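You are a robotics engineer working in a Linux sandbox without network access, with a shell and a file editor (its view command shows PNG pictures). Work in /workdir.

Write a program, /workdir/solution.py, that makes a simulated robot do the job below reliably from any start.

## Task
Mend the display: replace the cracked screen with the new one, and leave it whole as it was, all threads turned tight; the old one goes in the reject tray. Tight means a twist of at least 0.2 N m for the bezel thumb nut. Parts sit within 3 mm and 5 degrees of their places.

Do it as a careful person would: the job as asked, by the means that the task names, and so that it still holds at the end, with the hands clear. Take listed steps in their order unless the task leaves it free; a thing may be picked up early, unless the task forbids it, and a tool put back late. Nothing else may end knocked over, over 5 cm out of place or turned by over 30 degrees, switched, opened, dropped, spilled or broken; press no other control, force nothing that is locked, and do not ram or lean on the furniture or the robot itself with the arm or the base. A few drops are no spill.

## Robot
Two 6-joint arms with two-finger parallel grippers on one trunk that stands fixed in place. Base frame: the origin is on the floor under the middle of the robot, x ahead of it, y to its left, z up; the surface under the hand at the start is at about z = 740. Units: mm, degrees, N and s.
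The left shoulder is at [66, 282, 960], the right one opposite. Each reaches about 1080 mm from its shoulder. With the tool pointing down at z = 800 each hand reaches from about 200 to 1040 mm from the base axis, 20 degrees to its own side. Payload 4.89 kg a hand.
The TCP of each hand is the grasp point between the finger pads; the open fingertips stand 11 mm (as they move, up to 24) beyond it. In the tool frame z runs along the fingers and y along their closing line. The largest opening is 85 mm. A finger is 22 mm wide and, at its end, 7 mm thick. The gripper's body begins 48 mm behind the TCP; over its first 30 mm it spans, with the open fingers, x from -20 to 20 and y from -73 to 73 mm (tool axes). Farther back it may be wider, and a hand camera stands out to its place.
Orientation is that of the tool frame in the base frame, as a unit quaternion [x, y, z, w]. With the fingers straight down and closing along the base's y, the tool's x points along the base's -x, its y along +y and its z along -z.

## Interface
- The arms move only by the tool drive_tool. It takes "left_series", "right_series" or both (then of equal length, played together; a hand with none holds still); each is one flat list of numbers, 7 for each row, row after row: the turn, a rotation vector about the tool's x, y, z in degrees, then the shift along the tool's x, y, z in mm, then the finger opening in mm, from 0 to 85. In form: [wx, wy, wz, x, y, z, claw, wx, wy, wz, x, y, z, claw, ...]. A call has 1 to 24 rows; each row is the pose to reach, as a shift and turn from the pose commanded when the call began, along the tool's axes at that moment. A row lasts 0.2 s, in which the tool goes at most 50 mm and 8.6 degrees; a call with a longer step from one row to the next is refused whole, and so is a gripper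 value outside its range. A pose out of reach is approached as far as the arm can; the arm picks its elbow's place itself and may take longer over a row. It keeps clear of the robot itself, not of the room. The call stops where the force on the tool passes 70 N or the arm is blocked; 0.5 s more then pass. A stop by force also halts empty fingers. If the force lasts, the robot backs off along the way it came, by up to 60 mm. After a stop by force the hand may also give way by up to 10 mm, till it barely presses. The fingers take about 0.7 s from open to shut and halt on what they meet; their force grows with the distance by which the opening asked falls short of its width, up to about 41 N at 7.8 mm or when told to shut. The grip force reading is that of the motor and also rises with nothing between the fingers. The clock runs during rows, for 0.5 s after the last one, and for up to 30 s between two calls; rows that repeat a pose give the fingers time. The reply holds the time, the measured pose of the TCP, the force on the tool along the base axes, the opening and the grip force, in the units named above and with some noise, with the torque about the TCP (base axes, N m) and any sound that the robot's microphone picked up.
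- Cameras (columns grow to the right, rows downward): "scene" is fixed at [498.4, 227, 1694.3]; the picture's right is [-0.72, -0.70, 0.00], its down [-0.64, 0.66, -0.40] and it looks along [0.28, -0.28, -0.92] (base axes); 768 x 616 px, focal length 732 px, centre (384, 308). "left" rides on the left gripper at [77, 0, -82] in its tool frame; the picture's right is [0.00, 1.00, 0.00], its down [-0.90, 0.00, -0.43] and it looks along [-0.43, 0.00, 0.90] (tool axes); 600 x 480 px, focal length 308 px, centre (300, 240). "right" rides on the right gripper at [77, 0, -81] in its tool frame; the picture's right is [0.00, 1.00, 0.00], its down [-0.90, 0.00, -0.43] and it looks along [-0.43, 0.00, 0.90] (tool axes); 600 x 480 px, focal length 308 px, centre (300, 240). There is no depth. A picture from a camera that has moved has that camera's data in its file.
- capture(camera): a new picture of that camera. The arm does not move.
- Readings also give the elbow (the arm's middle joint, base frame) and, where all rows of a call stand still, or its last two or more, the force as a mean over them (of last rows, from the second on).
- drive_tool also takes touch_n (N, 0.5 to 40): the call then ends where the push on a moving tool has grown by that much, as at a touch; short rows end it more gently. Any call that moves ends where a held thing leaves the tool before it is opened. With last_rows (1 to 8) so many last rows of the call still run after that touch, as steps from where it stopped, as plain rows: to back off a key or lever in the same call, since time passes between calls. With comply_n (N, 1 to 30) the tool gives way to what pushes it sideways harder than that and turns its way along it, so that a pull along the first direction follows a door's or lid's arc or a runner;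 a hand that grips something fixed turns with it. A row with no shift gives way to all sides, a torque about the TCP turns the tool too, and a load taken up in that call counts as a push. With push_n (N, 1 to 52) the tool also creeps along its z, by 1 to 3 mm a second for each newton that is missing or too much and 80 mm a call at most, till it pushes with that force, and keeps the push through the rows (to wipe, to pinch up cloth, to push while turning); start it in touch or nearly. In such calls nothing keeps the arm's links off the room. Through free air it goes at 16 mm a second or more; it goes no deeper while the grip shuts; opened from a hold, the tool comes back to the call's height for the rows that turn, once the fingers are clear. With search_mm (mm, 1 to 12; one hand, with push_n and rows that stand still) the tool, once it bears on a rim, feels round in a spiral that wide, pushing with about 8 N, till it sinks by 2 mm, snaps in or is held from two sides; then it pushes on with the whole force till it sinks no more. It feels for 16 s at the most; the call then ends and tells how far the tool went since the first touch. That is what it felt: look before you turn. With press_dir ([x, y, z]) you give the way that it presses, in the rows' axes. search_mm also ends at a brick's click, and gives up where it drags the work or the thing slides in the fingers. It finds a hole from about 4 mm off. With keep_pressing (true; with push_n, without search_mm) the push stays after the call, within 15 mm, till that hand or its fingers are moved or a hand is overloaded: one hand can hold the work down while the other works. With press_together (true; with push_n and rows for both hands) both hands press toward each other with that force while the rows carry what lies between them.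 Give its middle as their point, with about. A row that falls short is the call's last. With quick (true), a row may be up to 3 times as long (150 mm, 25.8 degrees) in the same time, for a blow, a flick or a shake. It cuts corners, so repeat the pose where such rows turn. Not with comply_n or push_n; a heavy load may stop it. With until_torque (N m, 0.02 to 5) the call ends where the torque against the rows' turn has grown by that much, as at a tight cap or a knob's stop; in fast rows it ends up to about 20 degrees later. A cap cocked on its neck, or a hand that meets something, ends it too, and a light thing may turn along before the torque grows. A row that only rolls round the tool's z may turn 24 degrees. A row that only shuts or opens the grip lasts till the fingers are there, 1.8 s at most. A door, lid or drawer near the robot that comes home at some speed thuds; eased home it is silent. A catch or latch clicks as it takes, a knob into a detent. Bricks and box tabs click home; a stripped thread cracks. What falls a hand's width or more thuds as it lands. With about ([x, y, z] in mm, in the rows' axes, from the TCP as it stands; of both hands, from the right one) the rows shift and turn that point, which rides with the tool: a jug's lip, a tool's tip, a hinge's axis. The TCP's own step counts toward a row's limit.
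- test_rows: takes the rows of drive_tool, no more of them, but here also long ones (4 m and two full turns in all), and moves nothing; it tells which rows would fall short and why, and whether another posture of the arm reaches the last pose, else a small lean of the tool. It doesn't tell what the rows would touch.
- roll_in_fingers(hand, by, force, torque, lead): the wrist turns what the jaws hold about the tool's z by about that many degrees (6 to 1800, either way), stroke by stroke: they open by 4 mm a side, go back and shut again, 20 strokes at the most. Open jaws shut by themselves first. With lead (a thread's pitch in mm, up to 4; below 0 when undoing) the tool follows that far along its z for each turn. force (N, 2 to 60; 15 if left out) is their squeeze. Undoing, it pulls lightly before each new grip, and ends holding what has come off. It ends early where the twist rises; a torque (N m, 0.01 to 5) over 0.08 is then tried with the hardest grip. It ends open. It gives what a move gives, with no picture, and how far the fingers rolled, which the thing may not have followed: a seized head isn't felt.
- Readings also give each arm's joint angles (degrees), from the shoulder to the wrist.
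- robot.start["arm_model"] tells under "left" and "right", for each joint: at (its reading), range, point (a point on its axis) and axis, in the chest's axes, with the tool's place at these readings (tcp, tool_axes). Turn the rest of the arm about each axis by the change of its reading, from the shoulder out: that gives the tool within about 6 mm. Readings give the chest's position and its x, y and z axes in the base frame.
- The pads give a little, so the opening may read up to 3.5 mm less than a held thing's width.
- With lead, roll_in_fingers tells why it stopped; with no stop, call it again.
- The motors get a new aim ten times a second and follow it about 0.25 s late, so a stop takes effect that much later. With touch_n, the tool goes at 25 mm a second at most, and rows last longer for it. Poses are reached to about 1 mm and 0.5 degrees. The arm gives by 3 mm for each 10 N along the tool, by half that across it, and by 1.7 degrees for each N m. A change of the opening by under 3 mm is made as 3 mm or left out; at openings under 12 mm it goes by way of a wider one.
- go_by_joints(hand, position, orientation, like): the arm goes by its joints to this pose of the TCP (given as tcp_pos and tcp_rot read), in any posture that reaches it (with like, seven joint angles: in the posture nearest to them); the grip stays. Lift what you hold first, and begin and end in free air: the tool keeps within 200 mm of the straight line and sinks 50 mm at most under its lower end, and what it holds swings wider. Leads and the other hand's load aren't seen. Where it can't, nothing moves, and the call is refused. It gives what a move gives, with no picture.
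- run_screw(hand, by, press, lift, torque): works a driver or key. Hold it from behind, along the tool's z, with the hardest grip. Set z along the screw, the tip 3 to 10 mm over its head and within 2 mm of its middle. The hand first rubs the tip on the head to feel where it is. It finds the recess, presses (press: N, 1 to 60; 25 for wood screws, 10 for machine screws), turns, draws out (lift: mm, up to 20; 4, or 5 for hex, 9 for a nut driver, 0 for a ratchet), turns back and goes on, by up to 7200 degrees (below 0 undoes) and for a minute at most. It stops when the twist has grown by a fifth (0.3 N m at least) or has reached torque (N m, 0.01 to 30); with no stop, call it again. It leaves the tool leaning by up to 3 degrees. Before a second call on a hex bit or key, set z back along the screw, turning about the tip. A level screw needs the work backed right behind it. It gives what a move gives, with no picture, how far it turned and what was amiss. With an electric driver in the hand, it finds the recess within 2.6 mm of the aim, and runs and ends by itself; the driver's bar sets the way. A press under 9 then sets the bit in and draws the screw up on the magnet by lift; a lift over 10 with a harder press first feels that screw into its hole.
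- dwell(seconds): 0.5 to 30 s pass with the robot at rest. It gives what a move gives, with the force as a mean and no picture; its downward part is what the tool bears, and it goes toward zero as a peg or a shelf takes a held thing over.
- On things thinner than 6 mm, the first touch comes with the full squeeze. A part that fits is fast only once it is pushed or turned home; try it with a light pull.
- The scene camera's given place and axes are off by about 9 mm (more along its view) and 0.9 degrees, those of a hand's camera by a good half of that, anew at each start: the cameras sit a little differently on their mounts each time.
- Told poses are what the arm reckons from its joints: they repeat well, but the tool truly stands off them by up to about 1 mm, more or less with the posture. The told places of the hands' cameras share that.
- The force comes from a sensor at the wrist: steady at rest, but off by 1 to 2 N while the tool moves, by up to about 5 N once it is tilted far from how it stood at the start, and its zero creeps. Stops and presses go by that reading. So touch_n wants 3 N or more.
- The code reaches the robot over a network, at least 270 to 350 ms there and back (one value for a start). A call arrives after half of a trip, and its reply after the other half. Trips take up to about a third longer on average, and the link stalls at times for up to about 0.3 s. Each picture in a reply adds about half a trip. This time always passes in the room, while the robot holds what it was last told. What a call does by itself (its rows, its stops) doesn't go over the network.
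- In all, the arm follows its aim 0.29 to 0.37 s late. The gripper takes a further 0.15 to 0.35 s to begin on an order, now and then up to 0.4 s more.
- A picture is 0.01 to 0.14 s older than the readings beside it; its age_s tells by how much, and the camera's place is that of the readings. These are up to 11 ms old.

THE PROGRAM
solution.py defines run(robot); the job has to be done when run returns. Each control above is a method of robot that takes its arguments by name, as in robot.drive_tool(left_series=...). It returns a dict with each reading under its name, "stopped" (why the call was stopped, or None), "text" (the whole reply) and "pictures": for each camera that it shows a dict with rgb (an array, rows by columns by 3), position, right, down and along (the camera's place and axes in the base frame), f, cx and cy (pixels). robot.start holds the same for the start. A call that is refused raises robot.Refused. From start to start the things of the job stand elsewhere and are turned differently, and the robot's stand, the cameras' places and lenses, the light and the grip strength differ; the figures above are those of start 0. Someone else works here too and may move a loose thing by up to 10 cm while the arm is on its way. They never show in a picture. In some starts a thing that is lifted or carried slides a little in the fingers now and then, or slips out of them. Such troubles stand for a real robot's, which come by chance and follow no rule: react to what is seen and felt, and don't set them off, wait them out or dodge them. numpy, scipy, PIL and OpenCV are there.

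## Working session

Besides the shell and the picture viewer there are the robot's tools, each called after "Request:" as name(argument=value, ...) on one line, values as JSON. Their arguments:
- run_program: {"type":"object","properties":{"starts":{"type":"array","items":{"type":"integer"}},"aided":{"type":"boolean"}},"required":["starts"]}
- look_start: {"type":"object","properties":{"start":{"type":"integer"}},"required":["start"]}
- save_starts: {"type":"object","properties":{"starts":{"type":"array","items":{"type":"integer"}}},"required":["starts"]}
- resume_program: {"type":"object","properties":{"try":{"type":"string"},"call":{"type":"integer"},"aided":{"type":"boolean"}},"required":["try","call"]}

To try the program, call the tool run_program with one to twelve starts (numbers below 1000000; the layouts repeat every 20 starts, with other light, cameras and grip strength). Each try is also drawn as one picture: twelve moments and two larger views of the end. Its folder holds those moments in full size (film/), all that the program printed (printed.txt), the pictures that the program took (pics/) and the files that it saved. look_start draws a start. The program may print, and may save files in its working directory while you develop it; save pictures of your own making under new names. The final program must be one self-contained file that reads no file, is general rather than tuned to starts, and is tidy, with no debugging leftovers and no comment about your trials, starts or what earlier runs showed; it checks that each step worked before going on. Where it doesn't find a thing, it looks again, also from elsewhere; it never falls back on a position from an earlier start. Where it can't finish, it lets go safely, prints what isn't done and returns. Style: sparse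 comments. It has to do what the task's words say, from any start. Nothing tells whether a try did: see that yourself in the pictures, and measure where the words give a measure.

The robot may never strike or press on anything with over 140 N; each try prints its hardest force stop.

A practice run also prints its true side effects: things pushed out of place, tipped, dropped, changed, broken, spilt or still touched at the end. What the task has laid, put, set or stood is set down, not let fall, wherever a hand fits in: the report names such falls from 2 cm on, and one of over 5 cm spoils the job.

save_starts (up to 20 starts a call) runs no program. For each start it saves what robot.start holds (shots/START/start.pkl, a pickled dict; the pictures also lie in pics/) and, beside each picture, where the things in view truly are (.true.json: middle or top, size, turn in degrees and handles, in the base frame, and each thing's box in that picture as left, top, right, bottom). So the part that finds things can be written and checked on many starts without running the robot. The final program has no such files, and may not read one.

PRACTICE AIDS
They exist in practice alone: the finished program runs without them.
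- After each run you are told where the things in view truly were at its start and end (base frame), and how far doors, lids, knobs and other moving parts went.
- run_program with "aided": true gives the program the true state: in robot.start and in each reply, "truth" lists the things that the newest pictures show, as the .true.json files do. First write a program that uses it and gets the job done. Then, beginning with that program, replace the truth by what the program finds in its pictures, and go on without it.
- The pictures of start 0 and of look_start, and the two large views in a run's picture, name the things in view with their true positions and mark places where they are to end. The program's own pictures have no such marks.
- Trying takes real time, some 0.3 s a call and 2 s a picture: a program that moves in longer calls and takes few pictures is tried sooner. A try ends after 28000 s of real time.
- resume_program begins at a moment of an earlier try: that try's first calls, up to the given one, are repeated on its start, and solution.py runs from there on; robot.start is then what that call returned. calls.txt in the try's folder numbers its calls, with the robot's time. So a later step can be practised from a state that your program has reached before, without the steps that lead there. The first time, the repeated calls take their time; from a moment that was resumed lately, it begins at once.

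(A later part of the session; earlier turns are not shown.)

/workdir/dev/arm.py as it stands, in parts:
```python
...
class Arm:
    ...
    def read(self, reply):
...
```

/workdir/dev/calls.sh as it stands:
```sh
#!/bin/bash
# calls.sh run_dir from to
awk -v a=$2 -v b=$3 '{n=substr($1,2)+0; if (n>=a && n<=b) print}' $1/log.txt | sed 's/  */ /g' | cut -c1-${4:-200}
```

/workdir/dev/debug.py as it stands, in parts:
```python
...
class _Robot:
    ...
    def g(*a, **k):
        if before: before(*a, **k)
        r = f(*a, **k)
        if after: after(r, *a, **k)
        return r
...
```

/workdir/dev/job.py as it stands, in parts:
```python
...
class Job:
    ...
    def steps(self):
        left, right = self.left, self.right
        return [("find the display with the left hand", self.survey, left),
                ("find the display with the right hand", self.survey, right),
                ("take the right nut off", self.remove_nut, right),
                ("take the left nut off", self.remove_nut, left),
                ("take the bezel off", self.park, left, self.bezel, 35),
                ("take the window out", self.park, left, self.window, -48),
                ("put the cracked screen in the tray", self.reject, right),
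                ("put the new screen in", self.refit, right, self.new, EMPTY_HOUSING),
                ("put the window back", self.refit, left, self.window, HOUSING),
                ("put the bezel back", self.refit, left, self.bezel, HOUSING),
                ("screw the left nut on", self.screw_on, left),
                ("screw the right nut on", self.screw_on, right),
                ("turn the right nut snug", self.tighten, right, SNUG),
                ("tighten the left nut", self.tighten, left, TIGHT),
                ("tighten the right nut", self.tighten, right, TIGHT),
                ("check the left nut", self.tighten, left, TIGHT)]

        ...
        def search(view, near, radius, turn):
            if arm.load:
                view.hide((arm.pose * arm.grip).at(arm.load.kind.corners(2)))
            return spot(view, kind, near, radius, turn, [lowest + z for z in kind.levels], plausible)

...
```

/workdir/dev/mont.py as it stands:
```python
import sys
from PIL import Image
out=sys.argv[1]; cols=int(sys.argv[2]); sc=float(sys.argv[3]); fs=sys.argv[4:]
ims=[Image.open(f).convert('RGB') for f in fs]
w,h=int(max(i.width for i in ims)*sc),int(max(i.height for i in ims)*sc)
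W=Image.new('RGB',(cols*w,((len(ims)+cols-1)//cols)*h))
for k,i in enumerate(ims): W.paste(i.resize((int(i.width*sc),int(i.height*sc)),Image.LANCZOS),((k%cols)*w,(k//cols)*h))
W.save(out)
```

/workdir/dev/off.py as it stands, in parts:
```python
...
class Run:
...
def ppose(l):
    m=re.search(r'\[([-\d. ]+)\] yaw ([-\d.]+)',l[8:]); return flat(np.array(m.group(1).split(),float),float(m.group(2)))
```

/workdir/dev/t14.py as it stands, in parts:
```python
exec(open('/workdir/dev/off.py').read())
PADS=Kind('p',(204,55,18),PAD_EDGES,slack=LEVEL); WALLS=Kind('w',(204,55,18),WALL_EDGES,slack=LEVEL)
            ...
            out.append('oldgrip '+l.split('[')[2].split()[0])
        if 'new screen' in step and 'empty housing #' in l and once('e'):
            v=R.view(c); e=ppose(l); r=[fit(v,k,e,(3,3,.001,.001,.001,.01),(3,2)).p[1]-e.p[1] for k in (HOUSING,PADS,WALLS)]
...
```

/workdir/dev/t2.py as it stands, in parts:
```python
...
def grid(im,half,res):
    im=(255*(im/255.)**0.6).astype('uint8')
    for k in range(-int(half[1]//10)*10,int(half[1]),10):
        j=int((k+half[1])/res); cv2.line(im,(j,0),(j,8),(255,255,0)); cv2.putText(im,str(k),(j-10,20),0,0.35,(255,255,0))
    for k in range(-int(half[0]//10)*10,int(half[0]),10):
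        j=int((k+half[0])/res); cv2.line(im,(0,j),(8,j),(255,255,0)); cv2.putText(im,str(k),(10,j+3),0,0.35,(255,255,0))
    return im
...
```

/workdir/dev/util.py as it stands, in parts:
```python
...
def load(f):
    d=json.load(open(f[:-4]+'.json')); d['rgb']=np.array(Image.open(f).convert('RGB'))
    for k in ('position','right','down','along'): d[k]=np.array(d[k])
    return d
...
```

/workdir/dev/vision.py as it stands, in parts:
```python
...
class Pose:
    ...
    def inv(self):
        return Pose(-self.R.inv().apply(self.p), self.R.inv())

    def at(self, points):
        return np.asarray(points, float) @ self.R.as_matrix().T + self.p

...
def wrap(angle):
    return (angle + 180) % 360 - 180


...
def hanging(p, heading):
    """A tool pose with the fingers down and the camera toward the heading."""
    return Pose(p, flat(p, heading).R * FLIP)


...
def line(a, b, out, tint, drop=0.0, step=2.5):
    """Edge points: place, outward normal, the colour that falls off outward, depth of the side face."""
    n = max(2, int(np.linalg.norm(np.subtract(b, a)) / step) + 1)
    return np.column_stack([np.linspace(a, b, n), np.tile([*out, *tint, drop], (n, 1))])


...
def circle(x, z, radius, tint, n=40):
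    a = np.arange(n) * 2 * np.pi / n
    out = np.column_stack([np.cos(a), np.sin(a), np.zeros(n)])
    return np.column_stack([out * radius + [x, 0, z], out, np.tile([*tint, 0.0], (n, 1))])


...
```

```bash
cd /workdir; cat > dev/t15.py <<'EOF'
exec(open('/workdir/dev/off.py').read())
import matplotlib; matplotlib.use('Agg'); import matplotlib.pyplot as plt
data={'new':[],'window':[],'bezel':[],'nut':[]}
for d in sys.argv[1:]:
    R=Run(d); pocket=None; what=None; M0=None
    for i,(c,l) in enumerate(R.log):
        if 'STEP' in l:
            w=l.split(); what=w[5] if w[4]=='refit' else 'nut' if w[4]=='screw_on' else None; arm=w[3]; pocket=None
        if ('housing #' in l or 'spot stud' in l) and 'None' not in l[:40]: pocket=ppose(l)
        if ' grip [' in l: g=re.findall(r'\[([-\d. ]+)\]',l[8:]); gp=np.array(g[0].split(),float); gr=np.array(g[1].split(),float)
        if 'lowered' in l and pocket and what:
            tcp,o,h=R.tcp(c,arm); pls=[x for cc,x in R.log if cc<=c and ' tcp ' in x]; pl=pls[-1]
            M=lambda x:np.array(re.search(r' M \[(.*?)\]',x).group(1).split(),float)
            m0=M([x for x in pls if 'stopped' not in x][-1])
            tilt=float(re.search(r'tilt ([\d.]+)',pl).group(1))
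            T=hanging(tcp,h); p=T.R.inv().apply(T.at(gp)-pocket.p)[:2]
            if np.hypot(*p)<5 and tilt<1: data[what].append([*p,float(l.split()[-1])<2,*T.R.inv().apply(M(pl)-m0)[:2],wrap(2*(h-gr[2]-pocket.yaw))/2])
fig,ax=plt.subplots(2,3,figsize=(15,9)); ax=ax.ravel()
for a,(k,v) in zip(ax,data.items()):
    v=np.array(v); ok=v[:,2]>0; a.scatter(*v[~ok,:2].T,c=v[~ok,4],cmap='coolwarm',vmin=-.2,vmax=.2,edgecolors='k',s=50); a.scatter(*v[ok,:2].T,c='g',marker='*',s=130); a.set_title(k); a.grid(); a.set_aspect(1); print(k,v[ok,:2].mean(0),v[ok,:2].std(0),ok.sum(),len(v),'dyaw',v[ok,5].std().round(2),v[~ok,5].std().round(2))
for a,k in zip(ax[4:],('new','window')):
    v=np.array(data[k]); a.scatter(v[:,0],v[:,4],c=v[:,2]); a.grid(); a.set_title(k+' My(tool) vs x')
plt.tight_layout(); plt.savefig('/tmp/m.png',dpi=80)
EOF
python dev/t15.py runs/012_start{4,5,6,7,8,10,11,12,13,15,16} 2>&1 | tail; python - <<'EOF'
import json,glob
t=json.load(open(glob.glob('/workdir/shots/0/pics/*scene*.true.json')[0]))
t=t if isinstance(t,list) else t.get('things',t)
for x in t: print(x['name'],x.get('size'),x.get('foot_top_z'))
EOF
```

```text
Traceback (most recent call last):
  File "/workdir/dev/t15.py", line 2, in <module>
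    import matplotlib; matplotlib.use('Agg'); import matplotlib.pyplot as plt
    ^^^^^^^^^^^^^^^^^
ModuleNotFoundError: No module named 'matplotlib'
new screen [125.0, 42.0, 9.0] [759.0, 768.0]
display window [125.0, 42.0, 5.0] [777.0, 782.0]
display bezel [204.0, 55.0, 17.0] [769.0, 786.0]
bezel thumb nut [26.0, 26.0, 20.0] [786.0, 806.0]
bezel thumb nut [26.0, 26.0, 20.0] [786.0, 806.0]
cracked screen [125.0, 42.0, 9.0] [768.0, 777.0]
reject tray [170.0, 84.0] None
reject tray [180.0, 95.0, 26.0] [750.0, 776.0]
display housing [204.0, 55.0, 48.0] [750.0, 798.0]
display work board [800.0, 320.0, 52.0] [740.0, 792.0]
```

View /tmp/m.png

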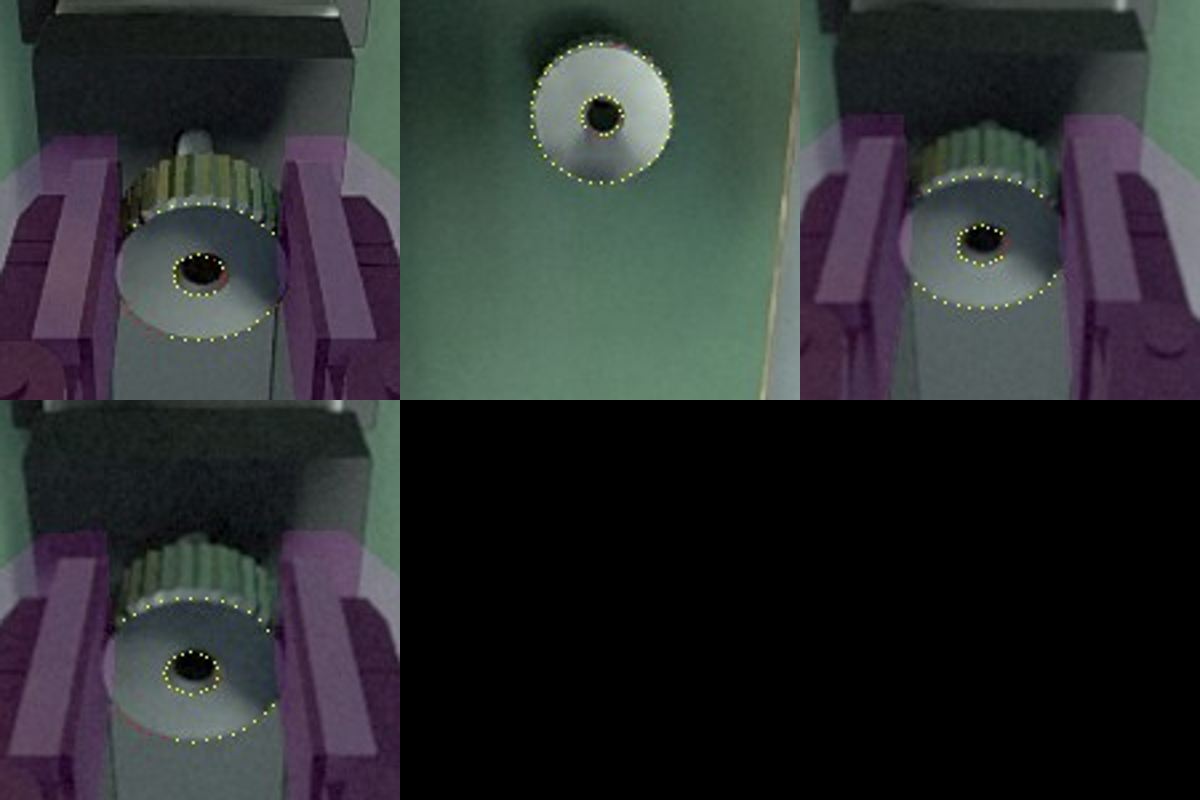

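```bash
cd /workdir; python - <<'EOF'
s=open('dev/t15.py').read()
s=s.replace("import matplotlib; matplotlib.use('Agg'); import matplotlib.pyplot as plt\n","")
s=s[:s.index('fig,ax=')]+'''W=np.full((420,1260,3),255,'uint8')
for j,(k,v) in enumerate(data.items()):
    v=np.array(v); ok=v[:,2]>0; print(k,v[ok,:2].mean(0),v[ok,:2].std(0),ok.sum(),len(v),'dyaw',v[ok,5].std().round(2))
    if k=='bezel': continue
    o=np.array([210+420*min(j,2),210])
    for t in range(-2,3): cv2.line(W,tuple((o+[t*100,-200]).tolist()),tuple((o+[t*100,200]).tolist()),(200,200,200) if t else (0,0,0)); cv2.line(W,tuple((o+[-200,t*100]).tolist()),tuple((o+[200,t*100]).tolist()),(200,200,200) if t else (0,0,0))
    cv2.putText(W,k,tuple((o-190).tolist()),0,.6,(0,0,0))
    for r in v:
        p=tuple((o+r[:2]*100).astype(int).tolist()); m=np.clip(r[4]/.15,-1,1)
        cv2.circle(W,p,7 if r[2] else 5,(0,180,0) if r[2] else (int(220-220*max(m,0)),int(220-220*abs(m)),int(220-220*max(-m,0))),-1)
        if not r[2]: cv2.circle(W,p,5,(0,0,0),1)
cv2.imwrite('/tmp/m.png',W)
'''
open('dev/t15.py','w').write(s)
EOF
python dev/t15.py runs/012_start{4,5,6,7,8,10,11,12,13,15,16} 2>&1 | tail
```

```text
new [-0.66 -0.14] [0.3  0.24] 11 95 dyaw 0.15
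window [-0.23  0.11] [0.21 0.33] 10 28 dyaw 0.13
bezel [-0.21  0.25] [0.22 0.27] 10 10 dyaw 0.12
nut [0.05 0.08] [0.24 0.31] 20 20 dyaw 0.18
```

View /tmp/m.png

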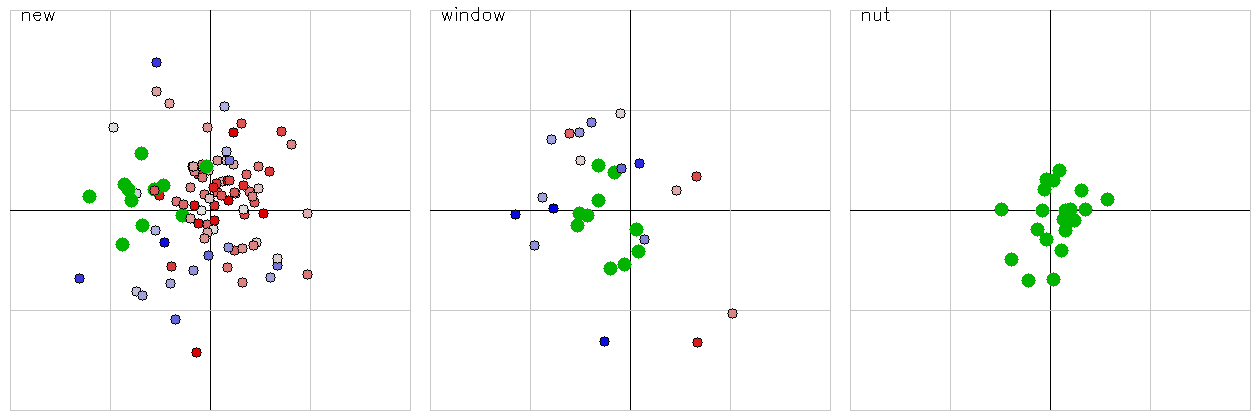

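```bash
cd /workdir; dev/calls.sh runs/012_start13 319 351 210 | grep -v "level window" | cut -c1-210; ls runs/012_start13/fit_03[2-4]*; python dev/mont.py /tmp/m.png 2 1 $(ls runs/012_start13/fit_03[2-4]* | grep -v 0320 | sed -n '2p;4p')
```

```text
[319 672s] l 8 {'touch_n': 6} claw 0 tcp [762.7 252.9 828.8] err [-0.22 0.69 -0.6 ] h 90.1 tilt 0.4 F [0.8 0.8 0.6] M [-0.1 0.13 -0.01] open 42.0 
[320 672s] spot window #1 [762.6 252.7 810.2] yaw 89.99 tilt 0.38 sup 0.99 TRUE [763.0, 253.0, 808.0] yaw -90.0 tilt 0 z [806.0, 811.0] 
[320 672s] grip [-0.19 -0.09 18.52] [-0.17 -0.2 0.15]
[321 680s] LOST [762.3 85. 829.6] 26.9 stopped in row 18 (left hand): the held thing left the tool; the commanded pose is now the measured one
[321 680s] RETRY the window slipped out of the fingers
[322 682s] l 1 claw 38.9 tcp [762.2 84.8 829.5] err [-0.68 -0.2 0.1 ] h 90.7 tilt 0.4 F [0.95 0.6 0.13] M [-0.08 0.15 0. ] open 38.9 
[323 684s] l 3 claw 38.9 tcp [762.2 84.7 836.1] err [-0.68 -0.3 0.22] h 90.6 tilt 0.4 F [ 0.52 0.93 -0.14] M [-0.11 0.1 -0.02] open 38.9 
[324 686s] l 3 claw 85 tcp [762.2 83. 835.8] err [-0.57 0.41 -0.08] h 90.3 tilt 0.4 F [0.19 0.71 0.52] M [-0.07 0.03 0. ] open 84.8 
[325 686s] spot housing #3 [762.5 74.6 767.9] yaw 90.46 tilt 0.00 sup 0.67 TRUE [763.0, 75.0, 774.0] yaw -90.0 tilt 0 z [750.0, 798.0] 
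[326 688s] l 4 claw 85 tcp [761.9 84.8 870.8] err [-0.84 -0.07 -0.08] h 90.3 tilt 0.4 F [-0.06 0.57 0.65] M [-0.06 0.03 0.02] open 84.8 
[327 688s] spot window #1 None TRUE [815.0, 91.0, 752.0] yaw -87.0 tilt 0 z [750.0, 755.0] near [762.7 84.9 810.9] yaw 90.43 tilt 0.00
[328 691s] l 4 claw 85 tcp [762.4 84.5 925. ] err [-0.34 -0.37 0.12] h 90.3 tilt 0.4 F [0.32 0.12 0.12] M [ 0.01 0.1 -0.03] open 84.8 
[329 691s] spot window #2 [815.0 91.1 754.2] yaw 93.28 tilt 0.55 sup 0.99 TRUE [815.0, 91.0, 752.0] yaw -87.0 tilt 0 z [750.0, 755.0] 
[330 694s] l 5 claw 85 tcp [814.6 91.5 835.9] err [-0.39 0.35 0.02] h 93.2 tilt 0.4 F [0.87 0.62 0.34] M [-0.09 0.04 0. ] open 84.8 
[331 694s] spot window #1 [814.8 91.1 755.3] yaw 93.43 tilt 0.27 sup 1.00 TRUE [815.0, 91.0, 752.0] yaw -87.0 tilt 0 z [750.0, 755.0] 
[332 697s] l 3 claw 56 tcp [814.5 91.4 836. ] err [-0.31 0.38 0.12] h 93.2 tilt 0.4 F [0.15 0.81 0.62] M [-0.1 0.01 -0.01] open 56.1 
[333 698s] l 4 claw 56 tcp [814.9 90.5 795.4] err [0. 0. 0.] h 93.4 tilt 0.8 F [-3.23 2.35 18.94] M [-0.07 0.76 0.01] open 57.1 it fell short
[333 698s] RETRY the left arm was stopped: it fell short
[334 700s] l 4 claw 56 tcp [814.5 91. 825.2] err [0. 0. 0.] h 93.4 tilt 0.2 F [-0.13 0.38 0.67] M [-0.02 0.05 0.02] open 56.1 it fell short
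[334 700s] RETRY the left arm was stopped: it fell short
[335 702s] l 3 claw 56 tcp [814.4 90.8 836.5] err [-0.1 -0.2 0.62] h 93.4 tilt 0.2 F [0.42 0.51 0.19] M [-0.03 0.12 -0.01] open 56.1 
[336 704s] l 4 claw 85 tcp [762.6 82.6 836. ] err [-0.17 0.01 0.12] h 90.1 tilt 0.4 F [0.21 0.57 0.19] M [-0.06 0.16 0.02] open 84.8 
[337 704s] spot housing #1 [762.7 74.3 767.9] yaw 90.45 tilt 0.00 sup 0.89 TRUE [763.0, 74.0, 774.0] yaw -90.0 tilt 0 z [750.0, 798.0] 
[338 706s] l 4 claw 85 tcp [814.5 90.6 835.7] err [-0.31 -0.42 -0.18] h 93.5 tilt 0.1 F [0.57 0.23 0.31] M [-0.07 0.09 0. ] open 84.8 
[339 706s] spot window #1 [815.0 91.0 754.9] yaw 93.43 tilt 0.12 sup 1.00 TRUE [815.0, 91.0, 752.0] yaw -87.0 tilt 0 z [750.0, 755.0] 
[340 709s] l 3 claw 56 tcp [814.4 90.5 835.9] err [-0.63 -0.49 0.02] h 93.5 tilt 0.1 F [0.4 0.36 0.03] M [-0.06 0.09 0. ] open 56.1 
[341 711s] l 4 claw 56 tcp [814.8 90.6 795.7] err [0. 0. 0.] h 93.5 tilt 0.8 F [-2.88 0.8 18.53] M [-0.01 0.84 0.02] open 57.1 it fell short
[341 711s] RETRY the left arm was stopped: it fell short
[342 712s] l 4 claw 56 tcp [814.5 90.2 825.3] err [0. 0. 0.] h 93.5 tilt 0.1 F [-0.01 0.7 0.63] M [-0.1 0.03 0. ] open 56.1 it fell short
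[342 712s] RETRY the left arm was stopped: it fell short
[343 714s] l 3 claw 56 tcp [814.5 90.5 835.4] err [ 0. 0.3 -0.48] h 93.5 tilt 0.2 F [0.75 0.28 0.04] M [-0.02 0.11 0.01] open 56.1 
[344 716s] l 4 claw 85 tcp [762.7 82.9 835.7] err [-0.07 0.31 -0.18] h 90.1 tilt 0.2 F [ 0.17 0.39 -0.01] M [-0.03 0.08 0.01] open 84.8 
[345 716s] spot housing #1 [762.6 74.4 767.9] yaw 90.41 tilt 0.00 sup 0.88 TRUE [763.0, 74.0, 774.0] yaw -90.0 tilt 0 z [750.0, 798.0] 
[346 718s] l 4 claw 85 tcp [814.7 91.2 835.7] err [-0.33 0.21 -0.18] h 93.4 tilt 0.2 F [0.47 0.47 0.42] M [-0.08 0.01 0.03] open 84.8 
[347 718s] spot window #1 [815.0 91.0 755.1] yaw 93.42 tilt 0.20 sup 1.00 TRUE [815.0, 91.0, 752.0] yaw -87.0 tilt 0 z [750.0, 755.0] 
[348 720s] l 3 claw 56 tcp [813.2 117.2 835.8] err [-0.29 0.28 -0.08] h 93.4 tilt 0.1 F [0.25 0.26 0.34] M [0.03 0. 0.01] open 56.1 
[349 722s] l 4 claw 56 tcp [812.8 116.4 788.9] err [-0.69 -0.52 4.1 ] h 93.4 tilt 0.4 F [-3.83 0.75 15.32] M [-0.09 0.18 0.03] open 58.0 
[350 724s] l 5 {'touch_n': 5} claw 56 tcp [815.3 117.5 781.2] err [1.9 0.65 0.03] h 93.4 tilt 0.1 F [ 4.5 -0.7 0.3] M [ 0.04 -0.01 0. ] open 56.5 stopped in row 4 (left hand): the force on the tool changed by a
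[350 724s] RETRY the fingers met something beside the window
[351 726s] l 4 claw 56 tcp [813.5 117.1 836.5] err [0.1 0.25 0.62] h 93.5 tilt 0.1 F [-0.16 0.1 0.34] M [-0.01 0.02 0.01] open 56.1 
runs/012_start13/fit_0320_063.jpg
runs/012_start13/fit_0325_064.jpg
runs/012_start13/fit_0327_065.jpg
runs/012_start13/fit_0329_066.jpg
runs/012_start13/fit_0331_067.jpg
runs/012_start13/fit_0337_068.jpg
runs/012_start13/fit_0339_069.jpg
runs/012_start13/fit_0345_070.jpg
runs/012_start13/fit_0347_071.jpg
```

View /tmp/m.png

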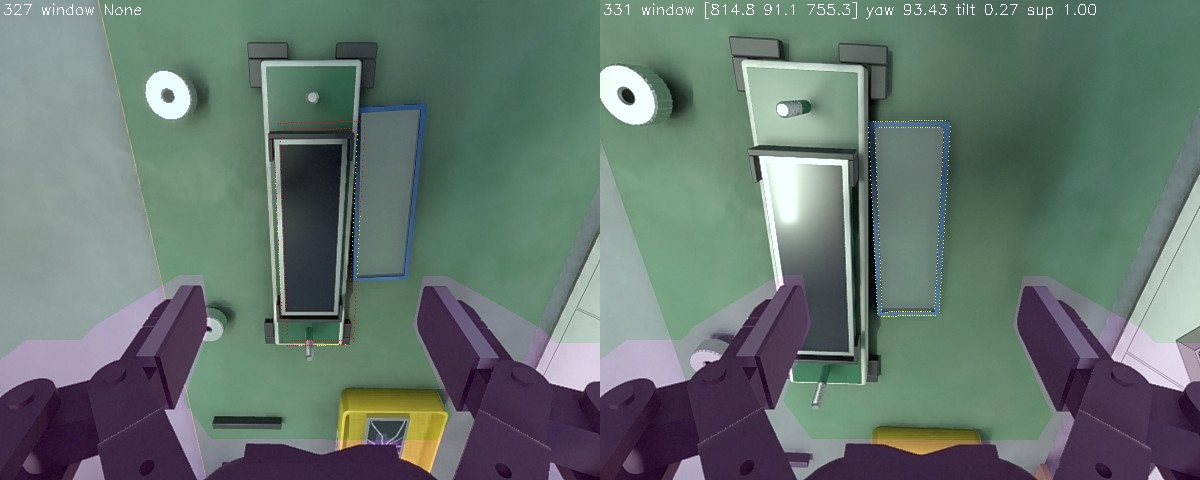

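```bash
cd /workdir; for s in 10 11 12 13; do grep -A14 "LOST" runs/012_start$s/log.txt | sed 's/  */ /g' | grep -E "LOST|spot (screen|window|bezel)" | cut -c1-150; echo; done; echo; dev/calls.sh runs/012_start14 214 246 200 | grep -v "level s\|RETRY\|TEXT" | cut -c1-175
```

```text
[451 968s] LOST [713.3 44.4 829.5] 29.4 stopped in row 17 (left hand): the held thing left the tool; the commanded pose is now the measured one
[457 977s] spot window #2 [711.4 54.2 791.9] yaw 88.34 tilt 9.24 sup 1.00 TRUE [711.0, 54.0, 790.0] yaw -92.0 tilt 10 z [777.0, 803.0] 

[195 438s] LOST [761.9 -60.8 830.7] 31.2 stopped in row 14 (right hand): the held thing left the tool; the commanded pose is now the measured one
[201 446s] spot screen #10 [758.7 -56.6 785.6] yaw 266.61 tilt 23.57 sup 0.98 TRUE [759.0, -57.0, 781.0] yaw -94.0 tilt 26 z [750.0, 812.0] 

[193 447s] LOST [662.7 74.6 830.4] 31.2 stopped in row 4 (right hand): the held thing left the tool; the commanded pose is now the measured one
[199 457s] spot screen #2 [662.4 74.8 776.1] yaw 269.85 tilt 0.52 sup 0.99 TRUE [663.0, 74.0, 772.0] yaw -90.0 tilt 0 z [768.0, 777.0] 
[289 640s] LOST [748.5 326.9 808.7] 43.2 stopped in row 3 (left hand): the held thing left the tool; the commanded pose is now the measured one
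[295 650s] spot bezel #49 [749.1 327.5 775.5] yaw 89.61 tilt 1.58 sup 0.56 TRUE [749.0, 327.0, 767.0] yaw -90.0 tilt 0 z [759.0, 776.0] 

[223 506s] LOST [ 702.5 -185.2 791.2] 30.9 stopped in row 6 (right hand): the held thing left the tool; the commanded pose is now the measured one
[229 516s] spot screen #2 [704.4 -185.0 767.5] yaw 269.57 tilt 0.16 sup 1.00 TRUE [705.0, -185.0, 763.0] yaw -90.0 tilt 0 z [759.0, 768.0] 
[321 680s] LOST [762.3 85. 829.6] 26.9 stopped in row 18 (left hand): the held thing left the tool; the commanded pose is now the measured one
[327 688s] spot window #1 None TRUE [815.0, 91.0, 752.0] yaw -87.0 tilt 0 z [750.0, 755.0] near [762.7 84.9 810.9] yaw 90.43 tilt 0.00
[329 691s] spot window #2 [815.0 91.1 754.2] yaw 93.28 tilt 0.55 sup 0.99 TRUE [815.0, 91.0, 752.0] yaw -87.0 tilt 0 z [750.0, 755.0] 
[331 694s] spot window #1 [814.8 91.1 755.3] yaw 93.43 tilt 0.27 sup 1.00 TRUE [815.0, 91.0, 752.0] yaw -87.0 tilt 0 z [750.0, 755.0] 


[214 507s] r 10 claw 85 tcp [856.8 12.3 835.8] err [0.18 0.19 0.52] h 270.0 tilt 0.3 F [-0.25 0.58 0.3 ] M [0.03 0.03 0. ] open 84.7 
[215 507s] spot empty housing #1 [863.0 24.7 767.3] yaw 89.83 tilt 0.00 sup 0.81 TRUE [863.0, 26.0, 774.0] yaw -90.0 tilt 0 z [750.0, 798.0] 
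[216 511s] r 10 claw 85 tcp [ 802.8 -234.7 835.1] err [-0.03 0.15 -0.18] h 270.1 tilt 0.2 F [-0.03 0.48 0.12] M [-0.16 0. 0. ] open 84.7 
[217 511s] spot screen #49 [802.9 -236.1 767.5] yaw 89.73 tilt 0.36 sup 0.77 TRUE [803.0, -235.0, 763.0] yaw -90.0 tilt 0 z [759.0, 768.0] 
[218 515s] r 3 claw 56 tcp [ 802.4 -261.2 835.3] err [-0.34 0.29 0.02] h 269.6 tilt 0.3 F [ 0.24 0.59 -0.33] M [-0.12 0.05 0. ] open 56.1 
[219 516s] r 4 claw 56 tcp [ 802.7 -261.5 797.5] err [-0.04 -0.01 0.3 ] h 269.5 tilt 0.3 F [-0.11 0.46 0.32] M [-0.06 -0.04 0.01] open 56.1 
[220 518s] r 5 {'touch_n': 5} claw 56 tcp [ 802.7 -261.4 783.5] err [-0.04 0.09 0.3 ] h 269.6 tilt 0.3 F [0. 0.5 0.2] M [-0.07 -0.01 0.02] open 56.1 
[221 520s] r 3 claw 56 tcp [ 802.7 -261.4 783.6] err [-0.04 0.09 0.4 ] h 269.6 tilt 0.3 F [-0.07 0.46 0.46] M [-0.06 -0.05 0.01] open 56.1 
[222 523s] r 1 claw 0 tcp [ 802.7 -261.4 783.7] err [-0.04 0.09 0.5 ] h 269.6 tilt 0.3 F [-0.09 0.4 0.55] M [-0.1 -0.02 0.01] open 42.0 
[223 525s] r 6 claw 0 tcp [ 802.4 -261.4 791. ] err [-0.34 0.09 -0.2 ] h 269.6 tilt 0.3 F [-0.07 0.53 -0.8 ] M [-0.11 -0.05 -0.02] open 42.0 
[224 526s] r 3 claw 0 tcp [ 802.4 -261.4 791. ] err [-0.34 0.09 -0.2 ] h 269.6 tilt 0.3 F [-0.11 0.54 -0.82] M [-0.12 -0.04 -0.01] open 42.0 
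[225 528s] r 3 claw 0 tcp [ 802.3 -261.5 808.3] err [-0.44 -0.01 -0.29] h 269.6 tilt 0.3 F [-0.18 0.11 -0.61] M [-0.03 0.02 -0.02] open 42.0 
[226 528s] spot screen #63 [802.6 -235.1 791.9] yaw 269.64 tilt 0.40 sup 0.80 TRUE [803.0, -235.0, 788.0] yaw -90.0 tilt 0 z [784.0, 793.0] 
[226 528s] grip [-27.05 -0.03 16.3 ] [ 0.02 -0.27 -0.15]
[227 535s] r 11 {'touch_n': 6} claw 0 tcp [ 862.3 -180.8 830.7] err [-0.03 -0.06 -0.01] h 269.6 tilt 0.3 F [ 0.2 0. -0.7] M [-0.04 0.01 0. ] open 42.0 
[228 535s] spot screen #63 [862.6 -153.8 814.3] yaw 269.67 tilt 0.09 sup 0.72 TRUE [863.0, -154.0, 811.0] yaw -90.0 tilt 0 z [806.0, 815.0] 
[228 535s] grip [-27.18 -0.03 16.3 ] [ 0.03 -0.28 -0.17]
[229 545s] r 18 {'touch_n': 6} claw 0 tcp [862.8 -2.8 830.3] err [-0.04 -0.4 -0.42] h 269.5 tilt 0.3 F [-0.4 0.1 -0.7] M [-0.04 -0.07 -0.01] open 42.0 
[230 545s] spot screen #63 [863.1 20.9 813.9] yaw 269.32 tilt 1.88 sup 0.52 TRUE [863.0, 24.0, 810.0] yaw -90.0 tilt 0 z [806.0, 815.0] 
[230 545s] grip [-23.76 -0.09 16.3 ] [ 0.03 -2.17 0.19]
[231 549s] r 6 {'touch_n': 4} claw 0 tcp [863. 1.3 809.1] err [ 0.06 -0.27 -0.37] h 270.0 tilt 2.1 F [-0.3 0.7 -0.8] M [-0.12 -0.06 0.01] open 42.0 
[232 551s] r 17 {'touch_n': 3.5} claw 0 tcp [863.6 1.9 808.2] err [0.66 0.33 0. ] h 270.0 tilt 1.9 F [-0.6 0.4 1. ] M [ 0.04 -0.1 0.03] open 42.0 stopped in row 5 (right hand)
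[232 551s] lowered: above by 14.73
[233 553s] r 3 claw 0 tcp [862.7 1.5 811.8] err [-0.24 -0.07 -0.4 ] h 270.0 tilt 2.1 F [ 0. 0.38 -0.61] M [-0.1 0. -0.01] open 42.0 
[234 553s] spot screen #63 [863.2 17.5 797.4] yaw 269.26 tilt 2.00 sup 0.60 TRUE [862.0, 27.0, 791.0] yaw -90.0 tilt 2 z [784.0, 798.0] 
[234 553s] grip [-16.49 -0.57 13.85] [-0.04 -4.1 0.7 ]
[235 556s] r 3 claw 0 tcp [863.2 9. 810.5] err [ 0.72 -0.14 2.22] h 270.5 tilt 3.8 F [-0.21 -0.61 2.87] M [ 0.23 -0.01 -0.03] open 42.0 
[236 557s] r 1 {'touch_n': 4} claw 0 tcp [864. 9.5 810.1] err [1.52 0.36 2.82] h 270.7 tilt 3.5 F [-0.7 -0.6 5. ] M [ 0.38 -0.03 0.05] open 42.0 
[237 559s] r 17 {'touch_n': 3.5} claw 0 tcp [863.1 9.7 807.6] err [0.62 0.56 0.32] h 270.6 tilt 3.7 F [-0.1 0.9 -0.1] M [-0.05 0.02 0. ] open 42.0 stopped in row 5 (right hand
[237 559s] lowered: above by 16.32
[238 561s] r 3 claw 0 tcp [862.2 8.8 812.4] err [-0.28 -0.34 1.12] h 270.7 tilt 4.4 F [-0.18 0.27 -0.61] M [-0.02 -0.01 -0.01] open 42.0 
[239 561s] spot screen #63 [863.2 18.4 801.0] yaw 269.83 tilt 2.40 sup 0.56 TRUE [862.0, 34.0, 792.0] yaw -89.0 tilt 2 z [784.0, 799.0] 
[239 561s] grip [-10.4 -1.09 10.62] [-0.08 -6.81 0.8 ]
[240 564s] r 3 claw 0 tcp [860.9 14.7 810.1] err [0. 0. 0.] h 270.6 tilt 5.6 F [ 0.21 -0.84 4.37] M [ 0.36 0.09 -0.04] open 42.0 it fell short
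[241 566s] r 3 claw 0 tcp [858.8 13.3 823.8] err [-2.1 -1.4 -3.5] h 270.6 tilt 6.4 F [-0.33 0.16 -0.23] M [-0.04 -0.03 -0.02] open 42.0 
[242 566s] spot screen #63 [860.3 17.4 814.1] yaw 269.40 tilt 2.51 sup 0.54 TRUE [859.0, 38.0, 802.0] yaw -89.0 tilt 4 z [793.0, 811.0] 
[242 566s] grip [-5.16 -1.45 9.16] [-0.09 -8.91 1.25]
[243 570s] r 3 claw 0 tcp [858.9 13.4 823.9] err [-1.64 -1.56 -2.93] h 270.6 tilt 6.4 F [ 0. 0.3 -0.1] M [-0.03 0. -0.02] open 42.0 
[244 572s] r 1 {'touch_n': 6} claw 0 tcp [858.4 18.7 820.6] err [0. 0. 0.] h 271.1 tilt 6.3 F [ 0.3 0. -0.4] M [-0.01 0.04 -0.02] open 42.0 it fell short
[245 573s] r 3 claw 0 tcp [858.3 18.6 820.6] err [0. 0. 0.] h 271.1 tilt 6.3 F [ 0.2 -0.3 -0.5] M [ 0.04 0.03 -0.01] open 42.0 it fell short
[246 575s] r 3 claw 0 tcp [857.4 18.3 827.6] err [-0.9 -0.3 0.42] h 271.1 tilt 6.3 F [-0.13 0.19 -0.85] M [-0.05 0.05 -0.03] open 42.0 
```

```bash
cd /workdir; ls; ls dev; wc -l dev/vision.py dev/arm.py dev/job.py; cat dev/build.py
```

```text
dev
pics
runs
shots
solution.py
start0
tbl.py
arm.py
arm_v2.py
brief.sh
build.py
calls.sh
crop.py
debug.py
dims.py
job.py
job_v2.py
lib0.py
m0.npy
meas.py
mont.py
off.py
sum.sh
t1.py
t10.py
t11.py
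t12.py
t13.py
t14.py
t15.py
t2.py
t3.py
t4.py
t5.py
t6.py
t7.py
t8.py
t9.py
util.py
vision.py
vision_old.py
vision_v2.py
x_tight.py
  414 dev/vision.py
  148 dev/arm.py
  484 dev/job.py
 1046 total
"""build.py final | debug [state.pkl [stop_step]] [extra=file]"""
import sys,pickle,numpy as np,re
src=''.join(open(f'/workdir/dev/{n}.py').read() for n in ('vision','arm','job'))
args=[a for a in sys.argv[1:] if '=' not in a]; opts=dict(a.split('=') for a in sys.argv[1:] if '=' in a)
if args[0]=='final':
    src=''.join(l for l in src.splitlines(True) if '# DEBUG' not in l)
else:
    res=None; stop=None
    if len(args)>1:
        d=pickle.load(open(args[1],'rb')); n=int(re.search(r'start(\d+)',args[1]).group(1))%20
        st=pickle.load(open(f'/workdir/shots/{n}/start.pkl','rb')); st.pop('truth',None)
        for p in st['pictures'].values(): p['rgb']=np.zeros((8,8,3),'uint8')
        d['start']=st; res=pickle.dumps(d); print('resume after call',d['call'],'step',d['step'])
        stop=int(args[2]) if len(args)>2 else None
    src+=f'\n_RESUME={res!r}\n_STOP={stop!r}\n'+open('/workdir/dev/debug.py').read()
    if 'extra' in opts: src+=open(opts['extra']).read()
open('/workdir/solution.py','w').write(src)
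compile(src,'s','exec')
```

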